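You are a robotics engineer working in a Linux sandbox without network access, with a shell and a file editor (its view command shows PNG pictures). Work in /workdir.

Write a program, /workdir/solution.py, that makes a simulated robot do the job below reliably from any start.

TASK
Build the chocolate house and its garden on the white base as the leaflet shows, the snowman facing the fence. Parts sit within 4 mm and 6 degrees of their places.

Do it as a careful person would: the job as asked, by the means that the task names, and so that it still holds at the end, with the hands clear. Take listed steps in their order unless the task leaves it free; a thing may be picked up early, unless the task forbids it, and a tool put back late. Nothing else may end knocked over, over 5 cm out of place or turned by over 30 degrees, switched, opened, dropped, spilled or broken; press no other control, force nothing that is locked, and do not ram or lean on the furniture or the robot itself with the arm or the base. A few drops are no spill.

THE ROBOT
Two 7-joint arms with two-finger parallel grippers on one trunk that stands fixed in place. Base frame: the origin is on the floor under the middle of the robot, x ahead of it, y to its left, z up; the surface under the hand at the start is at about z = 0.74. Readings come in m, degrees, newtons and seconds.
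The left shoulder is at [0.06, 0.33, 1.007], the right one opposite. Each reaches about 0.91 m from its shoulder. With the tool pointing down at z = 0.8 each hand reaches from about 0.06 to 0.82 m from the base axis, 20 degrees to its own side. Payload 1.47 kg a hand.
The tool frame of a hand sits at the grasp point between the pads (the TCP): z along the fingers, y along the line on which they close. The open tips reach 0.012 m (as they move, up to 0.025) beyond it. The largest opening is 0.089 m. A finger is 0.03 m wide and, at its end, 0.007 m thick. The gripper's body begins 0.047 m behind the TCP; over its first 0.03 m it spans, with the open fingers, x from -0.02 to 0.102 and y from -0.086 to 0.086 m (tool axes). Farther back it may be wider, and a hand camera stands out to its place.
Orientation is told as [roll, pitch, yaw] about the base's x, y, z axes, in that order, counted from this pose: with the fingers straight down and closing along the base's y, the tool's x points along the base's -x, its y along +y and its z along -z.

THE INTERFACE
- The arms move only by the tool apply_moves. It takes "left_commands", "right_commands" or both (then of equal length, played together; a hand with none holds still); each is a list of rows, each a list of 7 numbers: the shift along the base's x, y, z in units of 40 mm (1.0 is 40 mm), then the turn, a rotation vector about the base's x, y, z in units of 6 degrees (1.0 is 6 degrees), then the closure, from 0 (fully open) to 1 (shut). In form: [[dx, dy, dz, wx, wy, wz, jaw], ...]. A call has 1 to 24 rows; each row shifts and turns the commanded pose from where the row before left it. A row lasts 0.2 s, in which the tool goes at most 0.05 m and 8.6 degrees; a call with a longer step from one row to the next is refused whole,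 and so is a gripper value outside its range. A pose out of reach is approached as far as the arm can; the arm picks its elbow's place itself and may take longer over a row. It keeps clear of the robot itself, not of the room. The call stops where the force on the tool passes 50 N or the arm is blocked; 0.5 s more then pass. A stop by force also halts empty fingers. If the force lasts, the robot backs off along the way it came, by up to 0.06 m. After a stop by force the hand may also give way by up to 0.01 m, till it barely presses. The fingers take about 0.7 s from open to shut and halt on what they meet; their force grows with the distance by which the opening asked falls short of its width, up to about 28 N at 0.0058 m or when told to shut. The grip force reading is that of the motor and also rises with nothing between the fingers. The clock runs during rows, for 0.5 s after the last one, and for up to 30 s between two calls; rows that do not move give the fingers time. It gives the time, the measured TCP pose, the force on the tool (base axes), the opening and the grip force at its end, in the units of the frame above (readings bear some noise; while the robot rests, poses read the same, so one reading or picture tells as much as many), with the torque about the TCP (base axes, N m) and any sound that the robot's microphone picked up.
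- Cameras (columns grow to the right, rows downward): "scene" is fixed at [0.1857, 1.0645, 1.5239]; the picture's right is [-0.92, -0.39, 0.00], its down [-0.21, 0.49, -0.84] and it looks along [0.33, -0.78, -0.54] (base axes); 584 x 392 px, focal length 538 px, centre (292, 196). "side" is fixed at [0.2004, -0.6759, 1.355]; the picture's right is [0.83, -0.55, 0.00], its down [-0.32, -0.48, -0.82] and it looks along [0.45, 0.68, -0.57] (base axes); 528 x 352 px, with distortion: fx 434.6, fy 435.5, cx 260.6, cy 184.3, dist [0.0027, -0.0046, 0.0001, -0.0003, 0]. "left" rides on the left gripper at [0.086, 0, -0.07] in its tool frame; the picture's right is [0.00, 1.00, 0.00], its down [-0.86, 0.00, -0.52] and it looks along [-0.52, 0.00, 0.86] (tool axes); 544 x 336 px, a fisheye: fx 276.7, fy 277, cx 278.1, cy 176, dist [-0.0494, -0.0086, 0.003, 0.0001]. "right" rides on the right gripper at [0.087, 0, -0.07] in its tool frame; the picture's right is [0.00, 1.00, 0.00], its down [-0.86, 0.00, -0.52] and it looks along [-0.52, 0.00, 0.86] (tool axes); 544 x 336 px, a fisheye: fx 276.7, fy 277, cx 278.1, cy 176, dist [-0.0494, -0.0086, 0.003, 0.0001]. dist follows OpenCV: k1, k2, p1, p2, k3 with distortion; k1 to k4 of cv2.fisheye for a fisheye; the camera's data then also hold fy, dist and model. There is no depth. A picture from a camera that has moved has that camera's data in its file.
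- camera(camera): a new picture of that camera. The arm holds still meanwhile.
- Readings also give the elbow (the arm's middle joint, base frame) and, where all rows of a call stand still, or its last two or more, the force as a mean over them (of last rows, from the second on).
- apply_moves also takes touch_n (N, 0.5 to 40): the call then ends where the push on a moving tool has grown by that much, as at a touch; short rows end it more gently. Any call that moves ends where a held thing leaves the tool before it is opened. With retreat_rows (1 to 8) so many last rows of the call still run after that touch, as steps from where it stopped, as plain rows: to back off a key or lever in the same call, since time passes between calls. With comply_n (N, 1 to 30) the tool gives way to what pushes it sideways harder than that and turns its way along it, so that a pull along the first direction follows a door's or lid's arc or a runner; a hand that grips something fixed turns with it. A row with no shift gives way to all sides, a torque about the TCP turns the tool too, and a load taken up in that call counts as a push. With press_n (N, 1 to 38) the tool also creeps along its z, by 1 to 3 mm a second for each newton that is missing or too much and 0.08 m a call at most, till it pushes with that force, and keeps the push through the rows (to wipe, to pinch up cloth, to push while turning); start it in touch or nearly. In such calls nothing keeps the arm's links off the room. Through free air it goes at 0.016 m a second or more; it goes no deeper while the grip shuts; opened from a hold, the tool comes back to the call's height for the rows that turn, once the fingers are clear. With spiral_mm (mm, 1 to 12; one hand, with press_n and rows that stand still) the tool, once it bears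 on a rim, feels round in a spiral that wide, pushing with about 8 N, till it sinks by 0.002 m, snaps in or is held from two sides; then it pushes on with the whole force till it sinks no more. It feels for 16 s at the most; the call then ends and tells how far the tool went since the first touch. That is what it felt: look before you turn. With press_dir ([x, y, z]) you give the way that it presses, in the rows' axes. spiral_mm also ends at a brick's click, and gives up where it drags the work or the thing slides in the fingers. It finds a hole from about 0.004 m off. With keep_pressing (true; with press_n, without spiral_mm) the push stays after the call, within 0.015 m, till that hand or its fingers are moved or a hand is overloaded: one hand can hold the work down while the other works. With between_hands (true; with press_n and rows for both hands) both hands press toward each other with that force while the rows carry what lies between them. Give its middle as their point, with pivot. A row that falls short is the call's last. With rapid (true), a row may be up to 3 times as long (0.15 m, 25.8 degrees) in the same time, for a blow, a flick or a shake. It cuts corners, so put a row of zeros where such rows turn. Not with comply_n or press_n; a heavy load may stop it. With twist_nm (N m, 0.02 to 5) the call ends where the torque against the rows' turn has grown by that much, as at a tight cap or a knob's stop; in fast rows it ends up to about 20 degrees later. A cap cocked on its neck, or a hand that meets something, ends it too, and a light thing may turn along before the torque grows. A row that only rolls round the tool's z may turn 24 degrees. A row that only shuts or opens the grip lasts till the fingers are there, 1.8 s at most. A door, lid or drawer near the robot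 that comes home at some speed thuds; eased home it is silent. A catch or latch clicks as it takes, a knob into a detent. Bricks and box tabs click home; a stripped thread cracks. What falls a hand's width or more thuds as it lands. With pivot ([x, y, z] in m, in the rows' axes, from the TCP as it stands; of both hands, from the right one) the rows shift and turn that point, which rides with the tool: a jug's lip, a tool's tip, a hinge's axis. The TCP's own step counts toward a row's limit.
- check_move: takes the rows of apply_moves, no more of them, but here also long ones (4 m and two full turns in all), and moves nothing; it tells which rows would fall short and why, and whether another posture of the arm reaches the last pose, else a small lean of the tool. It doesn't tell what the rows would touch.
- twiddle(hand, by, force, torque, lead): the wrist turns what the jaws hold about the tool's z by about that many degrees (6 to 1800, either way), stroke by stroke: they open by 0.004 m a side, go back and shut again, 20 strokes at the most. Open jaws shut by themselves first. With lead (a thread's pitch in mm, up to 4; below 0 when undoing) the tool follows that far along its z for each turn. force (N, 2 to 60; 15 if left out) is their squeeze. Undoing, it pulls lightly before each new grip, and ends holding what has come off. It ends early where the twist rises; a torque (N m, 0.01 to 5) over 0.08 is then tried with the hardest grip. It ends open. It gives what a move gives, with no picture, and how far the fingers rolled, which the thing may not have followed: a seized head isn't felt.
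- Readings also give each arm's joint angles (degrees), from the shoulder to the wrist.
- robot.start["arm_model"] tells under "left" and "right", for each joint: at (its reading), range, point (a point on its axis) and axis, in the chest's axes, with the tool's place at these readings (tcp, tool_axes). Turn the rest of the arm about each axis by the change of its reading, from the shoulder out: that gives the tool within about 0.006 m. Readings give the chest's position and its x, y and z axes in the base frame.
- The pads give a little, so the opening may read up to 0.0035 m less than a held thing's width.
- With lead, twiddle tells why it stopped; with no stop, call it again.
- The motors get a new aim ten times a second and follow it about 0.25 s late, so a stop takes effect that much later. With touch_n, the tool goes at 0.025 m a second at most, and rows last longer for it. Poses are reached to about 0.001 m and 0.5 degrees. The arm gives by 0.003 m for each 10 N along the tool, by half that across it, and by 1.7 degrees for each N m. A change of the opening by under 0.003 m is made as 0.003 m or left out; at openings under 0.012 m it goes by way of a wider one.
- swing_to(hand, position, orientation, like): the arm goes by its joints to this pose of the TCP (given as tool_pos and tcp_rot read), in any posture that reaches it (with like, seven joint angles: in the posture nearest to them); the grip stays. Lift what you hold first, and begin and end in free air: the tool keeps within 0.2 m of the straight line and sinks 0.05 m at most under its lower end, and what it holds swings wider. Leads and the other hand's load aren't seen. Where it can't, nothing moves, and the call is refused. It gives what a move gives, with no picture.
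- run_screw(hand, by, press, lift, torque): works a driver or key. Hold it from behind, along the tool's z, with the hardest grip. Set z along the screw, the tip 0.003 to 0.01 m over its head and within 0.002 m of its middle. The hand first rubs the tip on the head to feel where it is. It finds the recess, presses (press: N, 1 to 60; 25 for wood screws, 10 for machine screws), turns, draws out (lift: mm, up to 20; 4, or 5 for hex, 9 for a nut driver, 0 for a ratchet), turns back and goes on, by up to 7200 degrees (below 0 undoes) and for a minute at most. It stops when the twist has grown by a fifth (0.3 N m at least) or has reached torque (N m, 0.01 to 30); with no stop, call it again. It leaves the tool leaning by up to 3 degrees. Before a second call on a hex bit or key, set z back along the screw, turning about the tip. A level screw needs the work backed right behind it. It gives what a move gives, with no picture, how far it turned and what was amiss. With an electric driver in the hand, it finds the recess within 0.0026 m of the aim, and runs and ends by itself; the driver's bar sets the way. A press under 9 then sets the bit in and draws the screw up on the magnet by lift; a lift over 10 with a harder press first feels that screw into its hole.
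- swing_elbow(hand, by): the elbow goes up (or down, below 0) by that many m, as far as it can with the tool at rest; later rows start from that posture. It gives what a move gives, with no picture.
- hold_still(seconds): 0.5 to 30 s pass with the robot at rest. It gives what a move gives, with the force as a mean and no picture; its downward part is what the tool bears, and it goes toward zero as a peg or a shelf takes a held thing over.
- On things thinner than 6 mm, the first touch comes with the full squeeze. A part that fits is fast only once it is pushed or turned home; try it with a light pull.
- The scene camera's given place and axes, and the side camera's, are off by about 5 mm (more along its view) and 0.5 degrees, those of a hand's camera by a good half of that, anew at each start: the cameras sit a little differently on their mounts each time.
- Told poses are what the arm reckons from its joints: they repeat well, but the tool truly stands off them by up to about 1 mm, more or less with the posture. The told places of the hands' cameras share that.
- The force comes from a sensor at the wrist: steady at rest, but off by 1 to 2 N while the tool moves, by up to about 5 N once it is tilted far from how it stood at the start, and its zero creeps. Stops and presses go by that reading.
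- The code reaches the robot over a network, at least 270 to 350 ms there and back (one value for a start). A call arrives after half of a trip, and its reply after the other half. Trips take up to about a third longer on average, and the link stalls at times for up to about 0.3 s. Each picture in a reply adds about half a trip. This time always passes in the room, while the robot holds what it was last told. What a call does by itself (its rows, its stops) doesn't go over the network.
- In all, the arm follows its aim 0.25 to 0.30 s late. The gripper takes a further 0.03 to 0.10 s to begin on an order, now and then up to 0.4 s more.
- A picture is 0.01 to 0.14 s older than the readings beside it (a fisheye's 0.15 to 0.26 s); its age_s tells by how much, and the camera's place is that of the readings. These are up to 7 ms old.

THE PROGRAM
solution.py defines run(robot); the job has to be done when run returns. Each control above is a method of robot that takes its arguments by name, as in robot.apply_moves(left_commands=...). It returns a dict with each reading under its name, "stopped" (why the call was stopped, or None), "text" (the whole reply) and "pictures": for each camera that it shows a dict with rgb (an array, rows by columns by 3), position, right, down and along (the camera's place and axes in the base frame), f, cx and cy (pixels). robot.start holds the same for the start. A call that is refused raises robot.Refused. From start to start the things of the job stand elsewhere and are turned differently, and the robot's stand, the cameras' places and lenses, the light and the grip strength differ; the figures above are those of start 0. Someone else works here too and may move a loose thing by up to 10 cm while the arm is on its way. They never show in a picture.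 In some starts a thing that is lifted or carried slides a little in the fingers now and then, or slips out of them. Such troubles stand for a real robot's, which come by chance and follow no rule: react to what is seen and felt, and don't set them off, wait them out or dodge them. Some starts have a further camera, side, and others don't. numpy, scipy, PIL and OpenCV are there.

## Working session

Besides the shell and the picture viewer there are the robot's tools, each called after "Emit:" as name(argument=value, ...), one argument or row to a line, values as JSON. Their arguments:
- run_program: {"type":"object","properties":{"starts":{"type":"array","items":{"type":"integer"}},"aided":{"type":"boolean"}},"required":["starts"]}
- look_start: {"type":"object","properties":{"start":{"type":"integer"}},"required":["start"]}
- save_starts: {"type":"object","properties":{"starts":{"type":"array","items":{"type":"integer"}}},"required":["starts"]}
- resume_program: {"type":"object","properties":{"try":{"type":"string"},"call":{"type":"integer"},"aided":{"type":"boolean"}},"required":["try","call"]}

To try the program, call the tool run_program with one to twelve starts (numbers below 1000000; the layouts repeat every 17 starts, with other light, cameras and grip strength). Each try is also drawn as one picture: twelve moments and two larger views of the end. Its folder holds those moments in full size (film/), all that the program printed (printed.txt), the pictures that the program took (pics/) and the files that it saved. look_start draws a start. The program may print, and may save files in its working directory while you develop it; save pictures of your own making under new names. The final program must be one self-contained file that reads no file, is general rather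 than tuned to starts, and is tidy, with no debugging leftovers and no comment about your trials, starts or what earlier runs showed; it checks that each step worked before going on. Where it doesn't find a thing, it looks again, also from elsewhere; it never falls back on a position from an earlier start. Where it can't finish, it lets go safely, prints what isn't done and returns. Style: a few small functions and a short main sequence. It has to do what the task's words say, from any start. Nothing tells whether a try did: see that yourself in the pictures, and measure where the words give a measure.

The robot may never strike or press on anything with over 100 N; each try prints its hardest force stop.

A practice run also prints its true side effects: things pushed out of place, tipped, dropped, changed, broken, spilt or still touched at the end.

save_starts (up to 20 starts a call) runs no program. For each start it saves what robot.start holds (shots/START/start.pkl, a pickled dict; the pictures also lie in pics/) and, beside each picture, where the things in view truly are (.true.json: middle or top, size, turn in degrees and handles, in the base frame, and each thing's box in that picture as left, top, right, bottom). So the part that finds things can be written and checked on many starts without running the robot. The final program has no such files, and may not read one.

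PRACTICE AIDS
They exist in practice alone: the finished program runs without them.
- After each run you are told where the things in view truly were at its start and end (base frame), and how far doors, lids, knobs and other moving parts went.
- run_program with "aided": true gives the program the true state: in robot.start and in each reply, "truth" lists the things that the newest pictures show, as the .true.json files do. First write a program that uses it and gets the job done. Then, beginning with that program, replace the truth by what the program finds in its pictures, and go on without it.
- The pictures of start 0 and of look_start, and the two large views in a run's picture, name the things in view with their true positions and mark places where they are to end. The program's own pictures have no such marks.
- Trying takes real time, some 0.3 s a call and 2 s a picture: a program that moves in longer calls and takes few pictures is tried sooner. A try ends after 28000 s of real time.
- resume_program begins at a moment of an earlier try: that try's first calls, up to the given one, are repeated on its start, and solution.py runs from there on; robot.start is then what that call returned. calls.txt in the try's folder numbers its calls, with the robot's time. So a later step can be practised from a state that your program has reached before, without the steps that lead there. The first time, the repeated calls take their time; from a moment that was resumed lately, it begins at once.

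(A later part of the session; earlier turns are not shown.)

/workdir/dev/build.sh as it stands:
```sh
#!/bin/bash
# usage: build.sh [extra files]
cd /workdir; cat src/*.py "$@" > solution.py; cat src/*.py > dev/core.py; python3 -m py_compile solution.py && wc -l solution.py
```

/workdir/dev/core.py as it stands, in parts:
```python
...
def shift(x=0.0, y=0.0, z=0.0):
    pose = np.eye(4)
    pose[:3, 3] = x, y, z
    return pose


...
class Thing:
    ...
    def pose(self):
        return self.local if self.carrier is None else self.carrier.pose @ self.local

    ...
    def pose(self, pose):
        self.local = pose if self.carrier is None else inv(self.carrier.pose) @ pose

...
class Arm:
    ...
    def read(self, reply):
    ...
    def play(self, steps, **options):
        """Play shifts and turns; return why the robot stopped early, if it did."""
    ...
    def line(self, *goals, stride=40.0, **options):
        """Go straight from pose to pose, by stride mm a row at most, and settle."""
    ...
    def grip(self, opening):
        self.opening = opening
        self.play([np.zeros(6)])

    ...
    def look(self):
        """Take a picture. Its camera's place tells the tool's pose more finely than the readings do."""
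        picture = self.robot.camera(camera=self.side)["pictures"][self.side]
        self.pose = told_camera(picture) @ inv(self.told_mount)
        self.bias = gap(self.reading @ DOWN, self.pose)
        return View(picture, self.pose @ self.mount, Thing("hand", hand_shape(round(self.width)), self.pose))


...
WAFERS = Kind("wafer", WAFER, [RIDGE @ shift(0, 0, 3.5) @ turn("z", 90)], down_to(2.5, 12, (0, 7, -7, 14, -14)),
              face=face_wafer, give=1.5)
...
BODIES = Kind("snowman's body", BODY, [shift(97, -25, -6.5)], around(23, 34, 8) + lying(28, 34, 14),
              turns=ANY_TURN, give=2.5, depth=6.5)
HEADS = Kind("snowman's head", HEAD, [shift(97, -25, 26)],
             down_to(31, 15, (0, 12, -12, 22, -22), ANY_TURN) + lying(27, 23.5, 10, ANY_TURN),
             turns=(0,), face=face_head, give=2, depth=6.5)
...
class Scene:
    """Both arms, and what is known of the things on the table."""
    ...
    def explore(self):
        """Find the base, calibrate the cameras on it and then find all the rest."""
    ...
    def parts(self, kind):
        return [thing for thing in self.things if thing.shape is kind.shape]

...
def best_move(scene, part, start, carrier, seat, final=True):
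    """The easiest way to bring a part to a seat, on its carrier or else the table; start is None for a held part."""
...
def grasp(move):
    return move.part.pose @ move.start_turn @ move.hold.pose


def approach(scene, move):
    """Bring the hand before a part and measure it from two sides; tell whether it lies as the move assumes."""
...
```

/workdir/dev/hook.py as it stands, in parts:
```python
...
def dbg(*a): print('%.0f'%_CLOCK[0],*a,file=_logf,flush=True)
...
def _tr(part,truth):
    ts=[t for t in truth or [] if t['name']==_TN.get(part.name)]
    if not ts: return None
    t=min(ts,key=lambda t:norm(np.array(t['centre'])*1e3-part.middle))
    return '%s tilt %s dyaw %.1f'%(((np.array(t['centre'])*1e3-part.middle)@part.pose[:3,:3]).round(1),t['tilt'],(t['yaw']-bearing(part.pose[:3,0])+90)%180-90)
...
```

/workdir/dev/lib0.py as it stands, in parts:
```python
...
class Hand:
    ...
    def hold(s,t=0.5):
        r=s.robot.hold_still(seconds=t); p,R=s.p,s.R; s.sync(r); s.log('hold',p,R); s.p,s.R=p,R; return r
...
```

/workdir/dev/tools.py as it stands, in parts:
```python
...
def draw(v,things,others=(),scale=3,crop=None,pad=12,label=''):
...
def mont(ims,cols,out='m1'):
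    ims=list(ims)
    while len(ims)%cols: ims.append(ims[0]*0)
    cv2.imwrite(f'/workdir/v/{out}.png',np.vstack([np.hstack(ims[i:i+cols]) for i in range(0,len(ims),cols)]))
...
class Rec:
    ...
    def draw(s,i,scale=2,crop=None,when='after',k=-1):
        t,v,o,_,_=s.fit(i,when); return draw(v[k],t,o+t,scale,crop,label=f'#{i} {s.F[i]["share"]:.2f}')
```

```bash
cd /workdir/runs; for s in 0 3 4 9; do echo == $s; grep -E "felt|calibrated|found" 015_start$s/log.txt | head -10 | cut -c1-170; done; echo; sed -n '/BUILD wafer/,$p' 015_start0/log.txt | head -75 | cut -c1-190
```

```text
== 0
0 found base [581.99 112.97 756.    -0.    -0.   -95.48] upright 1.9s truth [-1.4  3.9  0. ] tilt 0 dyaw 0.5
22 felt 755.72
62 calibrated left [ 0.5   1.1   2.29 -0.15  0.04  0.03] [584.99 114.08 755.72  -0.    -0.   -95.46]
128 calibrated right [ 1.74  3.49 -3.74 -0.18  0.02 -0.38] [586.49 113.83 755.72  -0.    -0.   -95.12]
144 found rack [503.86 345.89 755.72  -0.    -0.   -90.52] upright 9.8s truth None
144 found tray [ 611.4  -146.44  755.72    0.      0.    -89.5 ] upright 3.3s truth None
144 found roof [ 762.07  105.4   739.72   -0.     -0.   -161.4 ] upright 1.9s truth [-0.8  0.7 -2.1] tilt 0 dyaw 0.4
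144 found roof [766.2  -50.98 739.72   0.     0.   179.6 ] upright 1.5s truth [-0.8  1.  -2.1] tilt 0 dyaw 0.4
144 found snowman's body [ 759.72 -298.84  739.72   -0.     -0.   -135.44] upright 1.6s truth [ 1.3 -1.1 -0.3] tilt 0 dyaw 73.4
144 found snowman's head [ 512.15 -329.84  739.72    0.      0.    123.19] upright 1.4s truth None
== 3
0 found base [445.65 151.25 756.     0.     0.    -7.63] upright 1.9s truth [-2.7  0.4  0. ] tilt 0 dyaw 0.6
21 felt 756.21
61 calibrated left [-0.16 -1.   -2.37  0.27  0.07 -0.3 ] [442.41 151.37 756.21   0.     0.    -7.31]
124 calibrated right [-0.04  0.13  2.37 -0.2   0.26 -0.22] [443.68 151.31 756.21   0.     0.    -7.17]
142 found rack [669.32 353.   756.21  -0.    -0.   -90.45] upright 10.0s truth None
142 found tray [ 557.36 -136.27  756.21   -0.     -0.   -107.17] upright 3.5s truth None
142 found roof [ 711.3   196.52  740.21   -0.     -0.   -167.1 ] upright 1.9s truth [ 1.2 -0.8 -2.6] tilt 0 dyaw 0.1
142 found roof [743.9   40.41 740.21   0.     0.   177.81] upright 1.7s truth [-0.1 -0.6 -2.6] tilt 0 dyaw 0.2
142 found snowman's body [ 492.96 -290.19  740.21    0.      0.    -62.06] upright 1.7s truth [-0.6 -0.8 -0.8] tilt 0 dyaw 58.1
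142 found snowman's head [ 719.91 -144.78  740.21   -0.     -0.   -147.99] upright 1.4s truth None
== 4
0 found base [538.57   9.52 756.     0.     0.   153.91] upright 1.9s truth [-2.4 -0.6  0. ] tilt 0 dyaw 0.1
22 felt 755.94
63 calibrated left [ 0.54  0.52 -1.59 -0.16 -0.19  0.43] [540.72   9.5  755.94   0.     0.   153.48]
130 calibrated right [-1.33  0.37 -6.27 -0.28  0.24 -0.09] [540.06   9.97 755.94   0.     0.   153.85]
145 found rack [679.62 259.5  755.94   0.     0.   -83.72] upright 10.3s truth None
145 found tray [ 537.99 -259.15  755.94    0.      0.    -89.07] upright 3.7s truth None
145 found roof [ 766.47  -52.98  739.94   -0.     -0.   -174.4 ] upright 1.8s truth [-0.4  1.1 -2.3] tilt 0 dyaw 0.4
145 found roof [ 759.27   93.43  739.94   -0.     -0.   -176.29] upright 1.6s truth [ 0.2 -0.6 -2.3] tilt 0 dyaw 0.3
145 found snowman's body [ 661.65 -440.34  739.94   -0.     -0.   -132.36] upright 1.7s truth [ 1.   1.4 -0.5] tilt 0 dyaw -3.6
145 found snowman's head [ 758.2  -335.6   739.94   -0.     -0.    -95.19] upright 1.5s truth None
== 9
0 found base [ 441.66  -12.56  756.     -0.     -0.   -161.61] upright 1.9s truth [-2.1  4.3  0. ] tilt 0 dyaw 0.6
21 felt 756.13
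64 calibrated right [ 0.53 -0.94  3.45 -0.39 -0.08  0.08] [ 445.31  -15.28  756.13   -0.     -0.   -161.44]
121 calibrated left [ 3.53  2.18 -2.19 -0.01  0.07  0.22] [ 444.19  -15.87  756.13   -0.     -0.   -161.47]
142 found rack [557.98 273.67 756.13   0.     0.   -88.48] upright 10.3s truth None
142 found tray [ 572.14 -264.5   756.13    0.      0.    -89.78] upright 3.5s truth None
142 found roof [693.22  97.98 740.13   0.     0.   170.5 ] upright 1.8s truth [-0.8 -0.2 -2.5] tilt 0 dyaw 0.5
142 found roof [ 683.34  -53.83  740.13   -0.     -0.   -158.38] upright 1.6s truth [ 0.7  1.  -2.5] tilt 0 dyaw 0.4
142 found snowman's body [ 538.16 -438.77  740.13    0.      0.     92.21] upright 1.6s truth [-0.2  0.2 -0.7] tilt 0 dyaw -59.2
142 found snowman's head [ 785.21 -255.41  740.13    0.      0.     57.28] upright 1.3s truth None

390 BUILD wafer after call 174
390 plan wafer left cost 1.59 hold 2 final  0.4s
404    fit#131 tray 7 v [48] share 0.78 [ 0.01 -2.5   0.    0.    0.   -0.41]
404    fit#132 tray 7 v [48] share 0.76 [ 0.01  0.07 -0.16  0.    0.    0.02]
404    fit#133 wafer 1 v [48] share 0.73 [ 0.12  0.01  0.    0.    0.   -0.06]
413    fit#134 tray 7 v [49] share 0.83 [-0.01 -0.17  0.    0.    0.    0.1 ]
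413    fit#135 tray 7 v [49] share 0.82 [-0.   -0.02  0.08  0.    0.   -0.01]
413    fit#136 wafer 1 v [49] share 0.82 [-0.14 -0.02  0.    0.    0.    0.  ]
413    fit#137 tray 7 v [48, 49] share 0.80 [0.03 0.07 0.   0.   0.   0.03]
413    fit#138 tray 7 v [48, 49] share 0.80 [-0.    0.02 -0.04  0.    0.    0.  ]
413    fit#139 wafer 1 v [48, 49] share 0.77 [0.09 0.02 0.   0.   0.   0.11]
413 approach True truth [ 0.1  0.4 -0.1] tilt 90 dyaw 89.7
422   grips False 8.3 mm 10.0 N
425 TROUBLE in pick the wafer wasn't caught
425 plan wafer left cost 1.63 hold 1 final  0.6s
434    fit#140 tray 7 v [50] share 0.68 [-0.07  0.11  0.    0.    0.   -0.11]
434    fit#141 tray 7 v [50] share 0.69 [-0.01  0.02 -0.07  0.    0.   -0.01]
434    fit#142 wafer 1 v [50] share 0.55 [0.03 0.   0.   0.   0.   0.  ]
447    fit#143 tray 7 v [51] share 0.79 [0.16 0.15 0.   0.   0.   0.22]
447    fit#144 tray 7 v [51] share 0.78 [-0.05 -0.04  0.24  0.    0.    0.  ]
447    fit#145 wafer 1 v [51] share 0.65 [ 0.21 -0.11  0.    0.    0.   -0.04]
447    fit#146 tray 7 v [50, 51] share 0.73 [-0.03 -0.02  0.    0.    0.   -0.03]
447    fit#147 tray 7 v [50, 51] share 0.73 [ 0.03  0.03 -0.1   0.    0.    0.  ]
447    fit#148 wafer 1 v [50, 51] share 0.59 [ 0.01 -0.02  0.    0.    0.   -0.02]
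447 approach True truth [-0.2 -0.7 -0.2] tilt 90 dyaw 89.7
456   grips False 10.8 mm 0.1 N
459 TROUBLE in pick the wafer wasn't caught
459 plan wafer left cost 1.69 hold 4 final  0.5s
471    fit#149 tray 7 v [52] share 0.68 [-0.31 -0.15  0.    0.    0.   -0.16]
471    fit#150 tray 7 v [52] share 0.71 [-0.08  0.13 -0.24  0.    0.   -0.07]
471    fit#151 wafer 1 v [52] share 0.66 [-0.16 -0.03  0.    0.    0.    0.25]
480    fit#152 tray 7 v [53] share 0.77 [ 0.12 -0.14  0.    0.    0.    0.01]
480    fit#153 tray 7 v [53] share 0.78 [ 0.   -0.04  0.22  0.    0.   -0.03]
480    fit#154 wafer 1 v [53] share 0.64 [-0.11 -0.02  0.    0.    0.   -0.17]
480    fit#155 tray 7 v [52, 53] share 0.74 [0.05 0.03 0.   0.   0.   0.05]
480    fit#156 tray 7 v [52, 53] share 0.74 [ 0.01  0.01 -0.02  0.    0.    0.01]
480    fit#157 wafer 1 v [52, 53] share 0.55 [0.05 0.07 0.   0.   0.   0.15]
480 approach True truth [ 0.4 -0.6 -0.1] tilt 90 dyaw 89.7
489   grips False 11.2 mm 0.6 N
493 TROUBLE in pick the wafer wasn't caught
493 plan wafer left cost 1.83 hold 0 final  0.5s
501    fit#158 tray 7 v [54] share 0.63 [-0.66  0.11  0.    0.    0.   -0.3 ]
501    fit#159 tray 7 v [54] share 0.62 [ 0.    0.15 -0.36  0.    0.    0.04]
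501    fit#160 wafer 1 v [54] share 0.54 [-0.13  0.05  0.    0.    0.    0.38]
514    fit#161 tray 7 v [55] share 0.76 [ 0.96 -0.32  0.    0.    0.    0.47]
514    fit#162 tray 7 v [55] share 0.76 [-0.07 -0.06  0.43  0.    0.    0.01]
514    fit#163 wafer 1 v [55] share 0.72 [ 0.83 -0.25  0.    0.    0.   -0.7 ]
514    fit#164 tray 7 v [54, 55] share 0.70 [-0.02  0.02  0.    0.    0.   -0.01]
514    fit#165 tray 7 v [54, 55] share 0.70 [-0.01 -0.04  0.11  0.    0.    0.01]
514    fit#166 wafer 1 v [54, 55] share 0.62 [ 0.02  0.05  0.    0.    0.   -0.01]
514 approach True truth [-0.8  0.7 -0.3] tilt 90 dyaw 89.8
523   grips True 10.8 mm 1.4 N
527    fit#167 pads 1 v [57] share 0.49 [-0.   -1.03 -0.    0.06 -0.    0.06]
527   truth-held [ 0.5 -1.2 -0.7] tilt 90 dyaw 89.8 w 10.8 sq 1.9
527 plan wafer left cost 0.98 hold 0 final held 0.0s
536    fit#168 pads 1 v [58] share 0.51 [ 0.    0.01  0.   -0.    0.    0.11]
536   truth-held [ 1.3 -1.3 -1.4] tilt 90 dyaw -89.8 w 10.8 sq 2.1
536    fit#169 base 1 v [58] share 1.00 [ 0.07 -2.34  0.    0.    0.   -0.24]
536    fit#170 base 1 v [58] share 1.00 [-0.02  0.15  0.26  0.    0.   -0.  ]
540    fit#171 pads 1 v [59] share 0.54 [-0.    0.06 -0.   -0.   -0.    0.07]
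540   truth-held [ 1.2 -1.2 -0.9] tilt 90 dyaw -89.3 w 10.8 sq 1.3
540    fit#172 base 1 v [59] share 1.00 [0.17 0.26 0.   0.   0.   0.07]
540    fit#173 base 1 v [59] share 1.00 [ 0.02 -0.07 -0.12  0.    0.    0.  ]
543 aimed [-0.3  -0.29 20.38 -0.01 -0.07  0.17]
547    call 237 apply_moves {'touch_n': 4} stopped in row 17 (left hand): the held thing left the tool; the commanded pose is now the measured one
547 TROUBLE in lower the wafer is not where it was
547 look round [606.98 111.4  855.21]
571 find wafer views [60, 61, 62]
571    fit#175 wafer 1 v [60, 61, 62] share 0.53 [-0.62  0.98  0.   -0.   -0.   -0.26]
571    fit#176 wafer 1 v [61, 60, 62] share 0.29 [-2.99 13.21  0.    0.    0.   -3.2 ]
571    fit#177 wafer 1 v [62, 60, 61] share 0.71 [-0.07  3.99  0.    0.    0.    2.82]
571    fit#178 wafer 1 v [62, 60, 61] share 0.61 [-0.41  6.16  0.    0.    0.    3.56]
571    fit#179 wafer 1 v [60, 62, 61] share 0.54 [-10.33   8.25   0.     0.     0.     3.59]
571    fit#180 wafer 1 v [60, 62, 61] share 0.47 [9.85 9.88 0.   0.   0.   3.52]
571    fit#181 wafer 1 v [61, 60, 62] share 0.46 [  3.91  -1.4  -13.04  -0.01  -9.48  -4.78]
```

```bash
cd /workdir/runs; for s in 3 4 9; do echo == $s; sed -n '/BUILD wafer/,/DONE wafer/p' 015_start$s/log.txt | grep -v "fit#" | head -34 | cut -c1-170; done
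```

```text
== 3
450 BUILD wafer after call 201
450 plan wafer left cost 1.53 hold 0 final  0.6s
467 approach True truth [-0.4 -0.3 -1.1] tilt 90 dyaw -89.5
476   grips True 11.1 mm 2.6 N
480   truth-held [ 0.3 -0.5  0.3] tilt 90 dyaw -88.4 w 11.1 sq 2.5
480 plan wafer left cost 0.98 hold 0 final held 0.1s
490   truth-held [ 1.  -0.4 -0.2] tilt 90 dyaw -88.4 w 11.1 sq 2.5
494   truth-held [ 0.5 -0.8 -0.5] tilt 90 dyaw -88.8 w 11.1 sq 2.5
496 aimed [-0.36 -0.69 20.36  0.02 -0.11  0.11]
501 lowered True [-0.34 -0.09 -0.64  0.02 -0.11  0.11] [-1.1  0.5 -0.3]
501 set [-0.34 -0.09 -0.64  0.02 -0.11  0.11]
504 placed [ 0.31 -0.33  0.    0.    0.   -0.09] truth [ 0.5 -0.2 -2.1] tilt 90 dyaw -89.6
504 DONE wafer
== 4
462 BUILD wafer after call 200
462 plan wafer right cost 1.77 hold 4 final  0.6s
484 approach True truth [ 0.7  0.2 -0.2] tilt 90 dyaw -89.9
494   grips False 8.5 mm 10.3 N
498 TROUBLE in pick the wafer wasn't caught
498 plan wafer right cost 1.77 hold 1 final  0.8s
516 approach True truth [ 0.6 -0.9 -0.6] tilt 90 dyaw -90.0
524   grips False 11.2 mm 0.4 N
528 TROUBLE in pick the wafer wasn't caught
528 plan wafer right cost 1.78 hold 3 final  0.6s
545 approach True truth [-0.2 -0.7 -0.7] tilt 90 dyaw -89.8
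554   grips False 10.4 mm 0.7 N
557 TROUBLE in pick the wafer wasn't caught
557 plan wafer right cost 1.79 hold 2 final  0.6s
575 approach True truth [ 1.5 -0.3 -0.1] tilt 90 dyaw -89.7
583   grips False 10.4 mm 0.2 N
586 TROUBLE in pick the wafer wasn't caught
586 plan wafer left cost 1.84 hold 4 final  0.6s
608 approach True truth [ 0.8 -0.8 -0.5] tilt 90 dyaw -89.6
616   grips False 10.8 mm 0.1 N
620 TROUBLE in pick the wafer wasn't caught
620 plan wafer right cost 1.87 hold 0 final  0.6s
640 approach True truth [ 1.  -0.3 -0.4] tilt 90 dyaw -90.0
649   grips True 10.4 mm 0.8 N
655   grips False 10.8 mm 0.4 N
655 TROUBLE in check_hold the wafer is not where it was
655 look round [ 463.89 -259.77  875.96]
658    call 286 apply_moves {} heard: thud
683 find wafer views [69, 70, 71]
683 found wafer [ 527.05 -501.7   900.75   60.69  -64.65   70.16] FALLEN 4.3s truth [-103.3   80.1 -260.1] tilt 90 dyaw -85.4
683 plan wafer right cost 3.10 hold 4 final  0.2s
694 TROUBLE in approach the wafer is not where it was
694 look round [ 526.64 -508.11  901.69]
723 find wafer views [73, 74, 75]
== 9
567 BUILD wafer after call 256
567 plan wafer right cost 1.64 hold 4 final  0.5s
570    call 257 apply_moves {} right hand out of reach, approached as far as the arm can: row 1 (row 1: the arm is stretched; short by 0.011 m and 0.0 degrees)
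591 approach True truth [30.1 -0.5 -0.5] tilt 90 dyaw 89.8
598   grips True 11.2 mm 2.4 N
603   truth-held [29.6 -1.  -0.3] tilt 90 dyaw 90.0 w 11.2 sq 2.1
603 plan wafer right cost 1.04 hold 4 final held 0.1s
610   truth-held [29.3 -0.1  0.3] tilt 90 dyaw -89.6 w 11.2 sq 2.4
614   truth-held [29.2 -0.8 -0.1] tilt 90 dyaw -89.6 w 11.2 sq 1.9
616 aimed [ 0.1  -0.06 20.16  0.08  0.05  0.06]
621 lowered True [-0.19  0.35 -0.44  0.08  0.05  0.06] [-0.3  0.2  0.7]
621 set [-0.19  0.35 -0.44  0.08  0.05  0.06]
624 placed [ 0.37 -0.18  0.    0.    0.   -0.03] truth [29.8 -0.4 -2.4] tilt 90 dyaw -89.5
624 DONE wafer
```

```bash
cd /workdir/runs; cat ../dev/x4.py; for s in 3 4 9; do echo == $s; cat 014_start$s/printed.txt | cut -c1-200 | head -30; done; grep -E "^(19[0-9]|18[0-9]) " 015_start0/calls.txt; sed -n '/BUILD wafer/,/approach True/p' 015_start9/log.txt | cut -c1-150
```

```text
def experiment(robot):
    L,R=Arm(robot,'left'),Arm(robot,'right'); L.park(); A=R; Z=np.zeros(6)
    def st(tag): return '%s %.1f/%.1f@%.1f'%(tag,A.width,A.squeeze,_CLOCK[0]-t0)
    def seq(a,b,lift=False):
        nonlocal t0
        A.grip(a); A.read(robot.hold_still(seconds=.5)); t0=_CLOCK[0]; out=[st('from')]
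        s=A.grip(b); out.append(st('grip'+'!'*bool(s)))
        for i in range(3): A.read(robot.hold_still(seconds=.5)); out.append(st('h'))
        s=A.play([Z]); out.append(st('z'+'!'*bool(s)))
        s=A.play([np.eye(6)[2]*3]*2+[Z]); out.append(st('up'+'!'*bool(s)))
        if lift:
            v=A.look(); out.append(str(truths(v.truth,'wafer roll')[0]['centre']))
        s=A.play([np.eye(6)[2]*-3]*2+[Z]); out.append(st('dn'+'!'*bool(s)))
        dbg('SEQ',a,b,' | '.join(out))
    t0=0
    for a,b in ((26,10.5),(26,10.5),(20,10.5),(16,10.5),(14,10.5),(26,12.2),(16,12.2),(26,11.5),(18,11.5)): seq(a,b)
    w=truths(robot.start['truth'],'wafer roll')[0]; dbg(w)
    c=np.array(w['centre'])*1e3; tr=sorted(truths(robot.start['truth'],'fir tree'),key=lambda t:t['centre'][1])[0]; yaw=(tr['yaw']%180)-180
    tool=tool_pose((c[0],c[1],758.5),yaw)@shift(0,0,-fingertip(12))
    A.opening=26; A.travel(shift(0,0,40)@tool); A.line(tool,stride=10,touch_n=7)
    for a,b in ((20,12.5),(20,12.05),(20,11.5),(20,11),(20,10.5),(16,10.5),(26,10.5),(20,12.05)): seq(a,b,True)
    A.grip(26); A.line(shift(0,0,100)@tool)
== 3

calls 167 pics 8 sim 225 real 329
== 4

calls 167 pics 8 sim 234 real 351
== 9

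calls 167 pics 8 sim 230 real 332
180 407.8 s apply_moves
181 410.6 s swing_to
182 413.1 s apply_moves
183 413.5 s camera
184 418.9 s apply_moves
185 420.4 s apply_moves
186 421.8 s hold_still
187 423.1 s apply_moves
188 425.4 s apply_moves
189 428.6 s apply_moves
190 431.4 s swing_to
191 434.0 s apply_moves
192 434.4 s camera
193 438.0 s apply_moves
194 444.4 s swing_to
195 446.9 s apply_moves
196 447.2 s camera
197 452.9 s apply_moves
198 454.2 s apply_moves
199 455.6 s hold_still
567 BUILD wafer after call 256
567 plan wafer right cost 1.64 hold 4 final  0.5s
570    call 257 apply_moves {} right hand out of reach, approached as far as the arm can: row 1 (row 1: the arm is stretched; short by 0.011 m and 0.0
581    fit#187 tray 7 v [69] share 0.71 [ 0.18  0.54  0.    0.    0.   -0.16]
581    fit#188 tray 7 v [69] share 0.69 [ 0.14 -0.27 -0.39  0.    0.   -0.19]
581    fit#189 wafer 1 v [69] share 0.78 [ 0.03 -0.01  0.    0.    0.   -0.02]
591    fit#190 tray 7 v [70] share 0.78 [-0.66  0.44  0.    0.    0.    0.18]
591    fit#191 tray 7 v [70] share 0.78 [ 0.04 -0.05  0.16  0.    0.   -0.  ]
591    fit#192 wafer 1 v [70] share 0.62 [-0.19 -0.05  0.    0.    0.    0.14]
591    fit#193 tray 7 v [69, 70] share 0.76 [ 0.12 -0.03  0.    0.    0.    0.06]
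591    fit#194 tray 7 v [69, 70] share 0.75 [ 0.02  0.01  0.08  0.    0.   -0.  ]
591    fit#195 wafer 1 v [69, 70] share 0.67 [ 0.6  -0.04  0.    0.    0.   -0.06]
591 approach True truth [30.1 -0.5 -0.5] tilt 90 dyaw 89.8
```

```bash
cd /workdir/runs; grep SEQ 014_start3/log.txt | cut -c1-220;  grep SEQ 014_start4/log.txt | tail -8| cut -c1-250; cd ../dev; python3 - <<'E'
from tools import *
ims=[]
for run,fs in (('015_start9',(189,195)),('015_start0',(139,148)),('015_start0',(157,166))):
    R=Rec(run)
    for f in fs: ims.append(R.draw(f,3,(700,380)))
mont(ims,2)
R=Rec('015_start9')
for i,v in enumerate(R.V):
    w=[t['centre'] for t in v['truth'] or [] if t['name']=='wafer roll']
    if w: print(i,round(v['t']),np.array(w[0])*1e3,end='; ')
E
```

```text
15 SEQ 26 10.5 from 25.6/0.1@0.0 | grip 10.5/0.0@1.3 | h 10.5/0.0@2.6 | h 10.5/0.0@3.9 | h 10.5/0.1@5.2 | z 10.5/0.0@6.3 | up 10.5/0.0@7.8 | dn 10.5/0.0@9.3
27 SEQ 26 10.5 from 25.6/0.1@0.0 | grip 10.5/0.0@1.2 | h 10.5/0.0@2.5 | h 10.5/0.0@3.9 | h 10.5/0.1@5.2 | z 10.5/0.1@6.2 | up 10.5/0.0@7.7 | dn 10.5/0.1@9.2
39 SEQ 20 10.5 from 19.5/0.1@0.0 | grip 10.5/0.0@1.2 | h 10.5/0.1@2.6 | h 10.5/0.1@3.9 | h 10.5/0.0@5.3 | z 10.5/0.1@6.3 | up 10.5/0.1@7.8 | dn 10.5/0.1@9.3
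51 SEQ 16 10.5 from 15.5/0.0@0.0 | grip 10.5/0.0@1.3 | h 10.5/0.1@2.6 | h 10.5/0.0@3.9 | h 10.5/0.0@5.2 | z 10.5/0.1@6.3 | up 10.5/0.1@7.8 | dn 10.5/0.1@9.2
63 SEQ 14 10.5 from 13.7/0.0@0.0 | grip 10.5/0.1@1.0 | h 10.5/0.1@2.4 | h 10.5/0.0@3.7 | h 10.5/0.0@5.0 | z 10.5/0.0@6.1 | up 10.5/0.0@7.5 | dn 10.5/0.1@9.0
74 SEQ 26 12.2 from 25.6/0.1@0.0 | grip 12.4/0.0@1.3 | h 12.4/0.1@2.6 | h 12.4/0.1@3.9 | h 12.4/0.1@5.2 | z 12.4/0.0@6.3 | up 12.4/0.1@7.8 | dn 12.4/0.0@9.2
87 SEQ 16 12.2 from 15.5/0.1@0.0 | grip 12.4/0.1@1.6 | h 12.4/0.0@2.9 | h 12.4/0.0@4.3 | h 12.4/0.1@5.6 | z 12.4/0.0@6.7 | up 12.4/0.1@8.1 | dn 12.4/0.1@9.6
99 SEQ 26 11.5 from 25.6/0.0@0.0 | grip 11.5/0.1@1.6 | h 11.5/0.0@3.0 | h 11.5/0.1@4.3 | h 11.5/0.0@5.6 | z 11.5/0.1@6.7 | up 11.5/0.1@8.2 | dn 11.5/0.1@9.6
111 SEQ 18 11.5 from 17.6/0.0@0.0 | grip 11.5/0.1@1.3 | h 11.5/0.0@2.6 | h 11.5/0.1@3.9 | h 11.5/0.2@5.2 | z 11.5/0.0@6.3 | up 11.5/0.0@7.7 | dn 11.5/0.1@9.2
135 SEQ 20 12.5 from 19.5/0.0@0.0 | grip 12.8/0.4@1.2 | h 12.8/0.1@2.6 | h 12.8/0.2@3.9 | h 12.8/0.2@5.2 | z 12.8/0.1@6.3 | up 12.4/0.0@7.7 | [0.483, -0.112, 0.762] | dn 12.8/0.3@9.7
148 SEQ 20 12.05 from 19.5/0.0@0.0 | grip 12.0/1.1@1.3 | h 12.0/1.0@2.6 | h 12.0/0.7@3.9 | h 12.0/0.8@5.2 | z 12.0/0.2@6.3 | up 12.0/0.7@7.7 | [0.483, -0.112, 0.768] | dn 12.0/1.1@9.7
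160 SEQ 20 11.5 from 19.9/0.1@0.0 | grip 11.5/1.3@1.3 | h 11.5/1.9@2.6 | h 11.5/1.6@3.9 | h 11.5/1.7@5.2 | z 11.5/1.5@6.3 | up 11.5/1.1@7.8 | [0.483, -0.112, 0.768] | dn 11.5/1.3@9.8
172 SEQ 20 11 from 19.5/0.0@0.0 | grip 11.1/1.5@1.2 | h 11.1/1.8@2.5 | h 11.1/2.1@3.8 | h 11.1/2.6@5.2 | z 11.1/2.1@6.2 | up 11.1/1.2@7.7 | [0.482, -0.113, 0.768] | dn 11.1/1.3@9.7
185 SEQ 20 10.5 from 20.4/0.1@0.0 | grip 11.1/2.6@1.4 | h 11.1/2.4@2.8 | h 11.1/2.1@4.1 | h 11.1/2.0@5.4 | z 11.1/2.1@6.5 | up 11.1/1.9@7.9 | [0.483, -0.113, 0.768] | dn 11.1/1.9@9.9
197 SEQ 16 10.5 from 16.0/0.0@0.0 | grip 11.1/2.6@1.0 | h 11.1/2.7@2.4 | h 11.1/2.1@3.7 | h 11.1/1.9@5.0 | z 11.1/2.1@6.1 | up 11.1/2.3@7.5 | [0.483, -0.113, 0.768] | dn 11.1/2.0@9.5
209 SEQ 26 10.5 from 26.0/0.0@0.0 | grip 11.1/2.0@1.3 | h 11.1/2.3@2.6 | h 11.1/2.3@3.9 | h 11.1/2.4@5.2 | z 11.1/2.3@6.3 | up 11.1/2.3@7.8 | [0.483, -0.113, 0.768] | dn 11.1/2.6@9.8
222 SEQ 20 12.05 from 19.9/0.1@0.0 | grip 12.4/0.3@1.3 | h 12.4/0.5@2.6 | h 12.4/0.3@4.0 | h 12.4/0.7@5.3 | z 12.4/1.0@6.4 | up 12.4/0.2@7.8 | [0.482, -0.113, 0.767] | dn 12.4/0.3@9.8
140 SEQ 20 12.5 from 19.6/0.1@0.0 | grip 12.7/0.1@1.3 | h 12.7/0.2@2.8 | h 12.7/0.0@4.1 | h 12.7/0.5@5.5 | z 12.7/0.1@6.6 | up 12.7/0.1@8.1 | [0.462, -0.261, 0.762] | dn 12.7/0.1@10.2
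153 SEQ 20 12.05 from 19.6/0.1@0.0 | grip 12.0/1.5@1.4 | h 12.0/0.4@2.7 | h 12.0/0.4@4.1 | h 12.0/0.7@5.5 | z 12.0/0.3@6.6 | up 12.0/0.7@8.2 | [0.461, -0.261, 0.768] | dn 12.0/0.1@10.3
166 SEQ 20 11.5 from 20.0/0.0@0.0 | grip 12.3/1.0@1.3 | h 12.3/0.8@2.7 | h 12.3/0.7@4.1 | h 12.0/0.2@5.5 | z 12.3/0.6@6.6 | up 12.0/0.3@8.1 | [0.461, -0.261, 0.768] | dn 12.0/0.3@10.3
179 SEQ 20 11 from 20.0/0.1@0.0 | grip 11.6/0.7@1.3 | h 11.6/0.8@2.7 | h 11.6/1.5@4.0 | h 11.6/1.7@5.5 | z 11.6/1.4@6.6 | up 11.6/1.5@8.3 | [0.461, -0.261, 0.768] | dn 11.6/1.3@10.3
192 SEQ 20 10.5 from 19.6/0.1@0.0 | grip 11.2/1.7@1.3 | h 11.2/1.5@2.7 | h 11.2/1.7@4.1 | h 11.2/1.5@5.5 | z 11.2/2.2@6.6 | up 11.2/1.5@8.1 | [0.461, -0.261, 0.768] | dn 11.2/1.9@10.3
205 SEQ 16 10.5 from 16.0/0.0@0.0 | grip 11.2/2.0@1.3 | h 11.2/1.9@2.7 | h 11.2/2.5@4.1 | h 11.2/2.5@5.5 | z 11.2/2.1@6.6 | up 11.2/1.6@8.1 | [0.461, -0.26, 0.768] | dn 11.2/2.0@10.2
218 SEQ 26 10.5 from 26.0/0.0@0.0 | grip 11.2/2.0@1.3 | h 11.2/2.2@2.7 | h 11.2/2.5@4.0 | h 11.2/2.5@5.4 | z 11.2/2.2@6.5 | up 11.2/2.0@8.0 | [0.461, -0.26, 0.768] | dn 11.2/3.2@10.1
231 SEQ 20 12.05 from 20.0/0.0@0.0 | grip 12.0/0.6@1.4 | h 12.0/0.1@2.7 | h 12.3/1.2@4.1 | h 12.0/0.4@5.5 | z 12.0/0.8@6.6 | up 12.0/0.7@8.1 | [0.461, -0.26, 0.768] | dn 12.0/0.3@10.4
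0 0 [ 495. -265.  762.]; 1 0 [ 495. -265.  762.]; 2 31 [ 495. -265.  762.]; 3 40 [ 495. -265.  762.]; 4 48 [ 495. -265.  762.]; 5 57 [ 495. -265.  762.]; 6 64 [ 495. -265.  762.]; 7 70 [ 495. -265.  762.]; 8 72 [ 495. -265.  762.]; 9 77 [ 495. -265.  762.]; 10 79 [ 495. -265.  762.]; 11 89 [ 495. -265.  762.]; 12 97 [ 495. -265.  762.]; 13 106 [ 495. -265.  762.]; 14 114 [ 495. -265.  762.]; 15 121 [ 495. -265.  762.]; 16 132 [ 495. -265.  762.]; 17 134 [ 495. -265.  762.]; 18 139 [ 495. -265.  762.]; 19 142 [ 495. -265.  762.]; 20 170 [ 495. -265.  762.]; 21 178 [ 495. -265.  762.]; 22 186 [ 495. -265.  762.]; 23 190 [ 495. -265.  762.]; 24 198 [ 495. -265.  762.]; 25 205 [ 495. -265.  762.]; 26 215 [ 495. -265.  762.]; 27 223 [ 495. -265.  762.]; 28 231 [ 495. -265.  762.]; 29 239 [ 495. -265.  762.]; 30 243 [ 495. -265.  762.]; 31 250 [ 495. -265.  762.]; 32 256 [ 495. -265.  762.]; 33 267 [ 495. -265.  762.]; 34 278 [ 495. -265.  762.]; 35 287 [ 495. -265.  762.]; 36 297 [ 495. -265.  762.]; 37 304 [ 495. -265.  762.]; 38 313 [ 495. -265.  762.]; 39 322 [ 495. -265.  762.]; 40 329 [ 495. -265.  762.]; 41 338 [ 495. -265.  762.]; 42 347 [ 495. -265.  762.]; 43 354 [ 495. -265.  762.]; 44 363 [ 495. -265.  762.]; 45 373 [ 495. -265.  762.]; 46 380 [ 495. -265.  762.]; 47 389 [ 495. -265.  762.]; 48 398 [ 495. -265.  762.]; 49 406 [ 495. -265.  762.]; 50 415 [ 495. -265.  762.]; 51 425 [ 495. -265.  762.]; 52 432 [ 495. -265.  762.]; 53 441 [ 495. -265.  762.]; 54 448 [ 495. -265.  762.]; 55 453 [ 495. -265.  762.]; 56 462 [ 495. -265.  762.]; 57 465 [ 495. -265.  762.]; 58 479 [ 495. -265.  762.]; 59 493 [ 495. -265.  762.]; 60 502 [ 495. -265.  762.]; 61 511 [ 495. -265.  762.]; 62 518 [ 495. -265.  762.]; 63 527 [ 495. -265.  762.]; 64 534 [ 495. -265.  762.]; 65 539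 [ 495. -265.  762.]; 66 549 [ 495. -265.  762.]; 67 553 [ 495. -265.  762.]; 68 567 [ 495. -265.  762.]; 69 581 [ 495. -265.  762.]; 70 591 [ 495. -295.  762.]; 71 598 [ 494. -295.  762.]; 72 603 [ 495. -294.  876.]; 73 610 [462. -65. 912.]; 74 614 [460. -64. 876.]; 75 624 [461. -65. 854.]; 76 635 [461. -65. 854.]; 77 644 [461. -65. 854.]; 78 650 [461. -65. 854.]; 79 655 [461. -65. 854.]; 80 665 [461. -65. 854.]; 81 672 [461. -65. 854.]; 82 679 [461. -65. 854.]; 83 683 [461. -65. 854.]; 84 694 [461. -65. 854.]; 85 701 [461. -65. 854.]; 86 708 [461. -65. 854.]; 87 715 [461. -65. 854.]; 88 720 [461. -65. 854.]; 89 727 [461. -65. 854.]; 90 732 [461. -65. 854.]; 91 740 [461. -65. 854.]; 92 744 [461. -65. 854.]; 
```

View /workdir/v/m1.png

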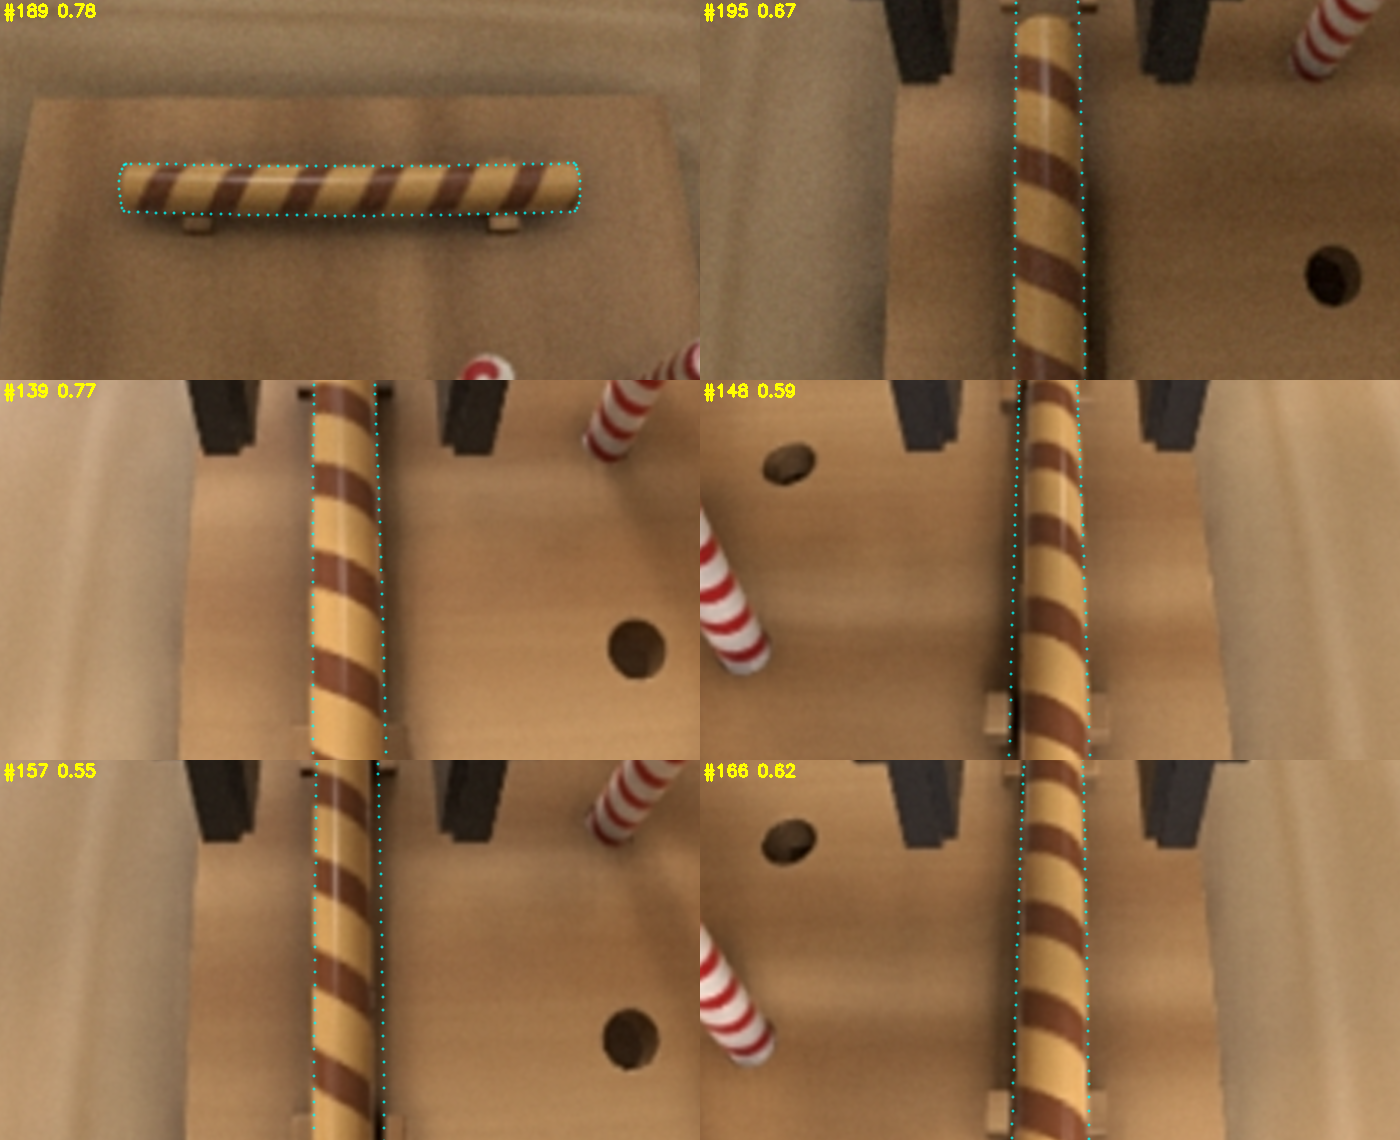

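```bash
cd /workdir/runs; for s in 0 1 3 4 9 13; do echo == $s; awk '/ move wafer/{f=1} / move tree/{f=0} f' 013_start$s/log.txt | grep -E "picked|truth-held|call|TROUB|move" | cut -c1-150 | head -12; awk '/ move snow/{f=1} / move candy/{f=0} f' 013_start$s/log.txt | grep -E "picked" | cut -c1-100; done; for s in 3 9; do sed -n '/DONE wafer/,$p' 015_start$s/log.txt | grep -E "grips"; done
```

```text
== 0
727 move wafer left cost 1.74 [ -3.05   0.    29.22 179.66  -0.    10.99] True
734 picked [-0.41  0.1  -0.19  0.02 -0.09  0.38] 10.8 5.0
739   truth-held wafer (array([ 1.3, -0.1, -0.9]), 'tilt', 90, 'dyaw 89.4') w 10.8
746   truth-held wafer (array([ 1.6, -0.8, -1.7]), 'tilt', 90, 'dyaw 89.2') w 10.8
750   truth-held wafer (array([ 1.1, -0.4, -1. ]), 'tilt', 90, 'dyaw 89.2') w 10.8
1093 picked [ 0.27 -0.35  0.31 -0.05 -0.08 -0.11] 33.5 4.4
1220 picked [ 0.27 -0.28 -0.01 -0.34 -0.19  0.41] 14.8 6.9
== 1
629 move wafer right cost 1.67 [ -3.05   0.    29.22 179.66  -0.    10.99] True
636 picked [-0.4   0.07  0.71  0.07 -0.01  0.09] 10.7 5.1
640   truth-held wafer (array([0.8, 0.5, 1.8]), 'tilt', 90, 'dyaw 89.8') w 10.7
649   truth-held wafer (array([ 0.7, -1.3,  1.4]), 'tilt', 90, 'dyaw 89.0') w 10.7
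653   truth-held wafer (array([ 1.4, -2.3,  1.2]), 'tilt', 90, 'dyaw -90.0') w 10.7
931 picked [-0.38 -0.08 -0.24 -0.16  0.37 -0.42] 33.5 5.2
1055 picked [-0.11 -0.46  0.08 -0.04  0.18 -0.38] 14.7 4.7
== 3
626 move wafer left cost 1.53 [  0.     0.    27.52 180.     0.     0.  ] True
634 picked [ 0.55  0.07 -0.06  0.09 -0.13 -0.03] 14.1 0.0
635    call 278 apply_moves {} stopped in row 1 (left hand): the held thing left the tool; the commanded pose is now the measured one
637   truth-held wafer (array([  -0.4,    0.3, -103.8]), 'tilt', 90, 'dyaw 89.7') w 10.1
646   truth-held wafer (array([-277.6,  -72.9, -146.4]), 'tilt', 90, 'dyaw 79.0') w 10.1
650   truth-held wafer (array([-277.7,  -73.6, -109.2]), 'tilt', 90, 'dyaw 79.4') w 10.1
804 picked [-0.29  0.06 -0.07 -0.06  0.03 -0.  ] 33.6 4.7
943 picked [ 0.54 -0.13 -0.48  0.   -0.16 -0.16] 15.100000000000001 6.9
== 4
624 move wafer right cost 1.86 [  3.05   0.    29.22 179.66   0.   -10.99] True
629    call 270 apply_moves {'touch_n': 7} stopped in row 7 (right hand): the force on the tool changed by as much as was asked; the commanded pose no
630 picked [ 0.12  0.27 -1.35 -0.11 -0.04  0.25] 9.2 13.4
635   truth-held wafer (array([ 0.7, -0.6,  4.1]), 'tilt', 90, 'dyaw 88.8') w 8.5
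635 TROUBLE the wafer left the hand
637    call 277 apply_moves {} heard: thud
877 picked [ 0.   -0.   -0.22  0.06  0.02  0.14] 32.800000000000004 1.3
== 9
631 move wafer right cost 1.73 [  0.     0.    27.52 180.     0.     0.  ] True
638 picked [-0.23  0.22 -0.42 -0.36  0.02  0.07] 15.6 0.1
659 move wafer right cost 1.73 [  0.     0.    27.52 180.     0.     0.  ] True
666 picked [-0.   -0.27 -0.35 -0.15  0.14  0.28] 10.8 0.5
670   truth-held wafer (array([ 1.7, -1.1, -2. ]), 'tilt', 90, 'dyaw 89.7') w 10.8
679   truth-held wafer (array([ 1.5, -0.6, -1.8]), 'tilt', 90, 'dyaw 90.0') w 10.8
683   truth-held wafer (array([ 2.3, -1. , -2.1]), 'tilt', 90, 'dyaw -89.5') w 10.8
929 picked [-0.56 -0.08 -0.63  0.04  0.01 -0.04] 33.2 3.2
1003 picked [-0.13 -0.28 -0.22 -0.1  -0.41 -0.2 ] 15.6 3.9
== 13
802 move wafer left cost 2.07 [ -6.05   0.    30.52 178.66  -0.    21.94] True
808 picked [ 0.35 -0.09 -0.03  0.28 -0.04  0.48] 11.5 2.6
812   truth-held wafer (array([ 0.8,  0.5, -0.5]), 'tilt', 90, 'dyaw 89.7') w 11.5
820   truth-held wafer (array([ 0.5,  0.6, -1. ]), 'tilt', 90, 'dyaw -88.4') w 11.5
825   truth-held wafer (array([ 1.1,  0.6, -0.6]), 'tilt', 90, 'dyaw -85.3') w 11.5
1068 picked [-0.6  -0.44 -0.61  0.03 -0.05 -0.16] 33.6 2.9
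538   grips True 33.6 mm 5.0 N
594   grips True 15.5 mm 5.7 N
650   grips True 32.8 mm 3.1 N
715   grips True 15.6 mm 3.4 N
```

```bash
cd /workdir; cat > dev/x6.py <<'E'


def experiment(robot):
    sc=Scene(robot); sc.explore(); Z=np.zeros(6)
    for kind,asks in ((WAFERS,(12.05,)*6+(11.6,)*6+(11.1,)*6+(12.05,)),(BODIES,(34,)*3+(33,)*5+(32.2,)*5+(34,)),(HEADS,(15,)*3+(14.2,)*5+(13.4,)*5+(15,))):
        part=sc.parts(kind)[0]
        try:
            for _ in range(4):
                m=best_move(sc,part,part.pose,None,part.pose)
                if approach(sc,m): break
        except Trouble: continue
        A=m.arm; tool=grasp(m); A.line(tool,stride=10,touch_n=7); row=[]
        for i,b in enumerate(asks):
            A.line(tool@shift(0,0.7*(-1)**i*(i>0),0)); t0=_CLOCK[0]
            A.grip(b); out=['%.1f/%.1f@%.1f'%(A.width,A.squeeze,_CLOCK[0]-t0)]
            A.read(robot.hold_still(seconds=.5)); out.append('%.1f/%.1f'%(A.width,A.squeeze))
            s=A.play([np.eye(6)[2]*2]*2+[Z]); out.append('up%s %.1f/%.1f'%('!'*bool(s),A.width,A.squeeze))
            v=A.look(); out.append(str((_tr(part,v.truth) or '')[:16]))
            s=A.play([np.eye(6)[2]*-2]*2+[Z]); A.grip(m.hold.opening)
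            dbg('SEQ',kind.name[-5:],b,' | '.join(out))
        A.line(A.pose@shift(0,0,-45),stride=10)
E
dev/build.sh dev/hook.py dev/x6.py
```

```text
1474 solution.py
```

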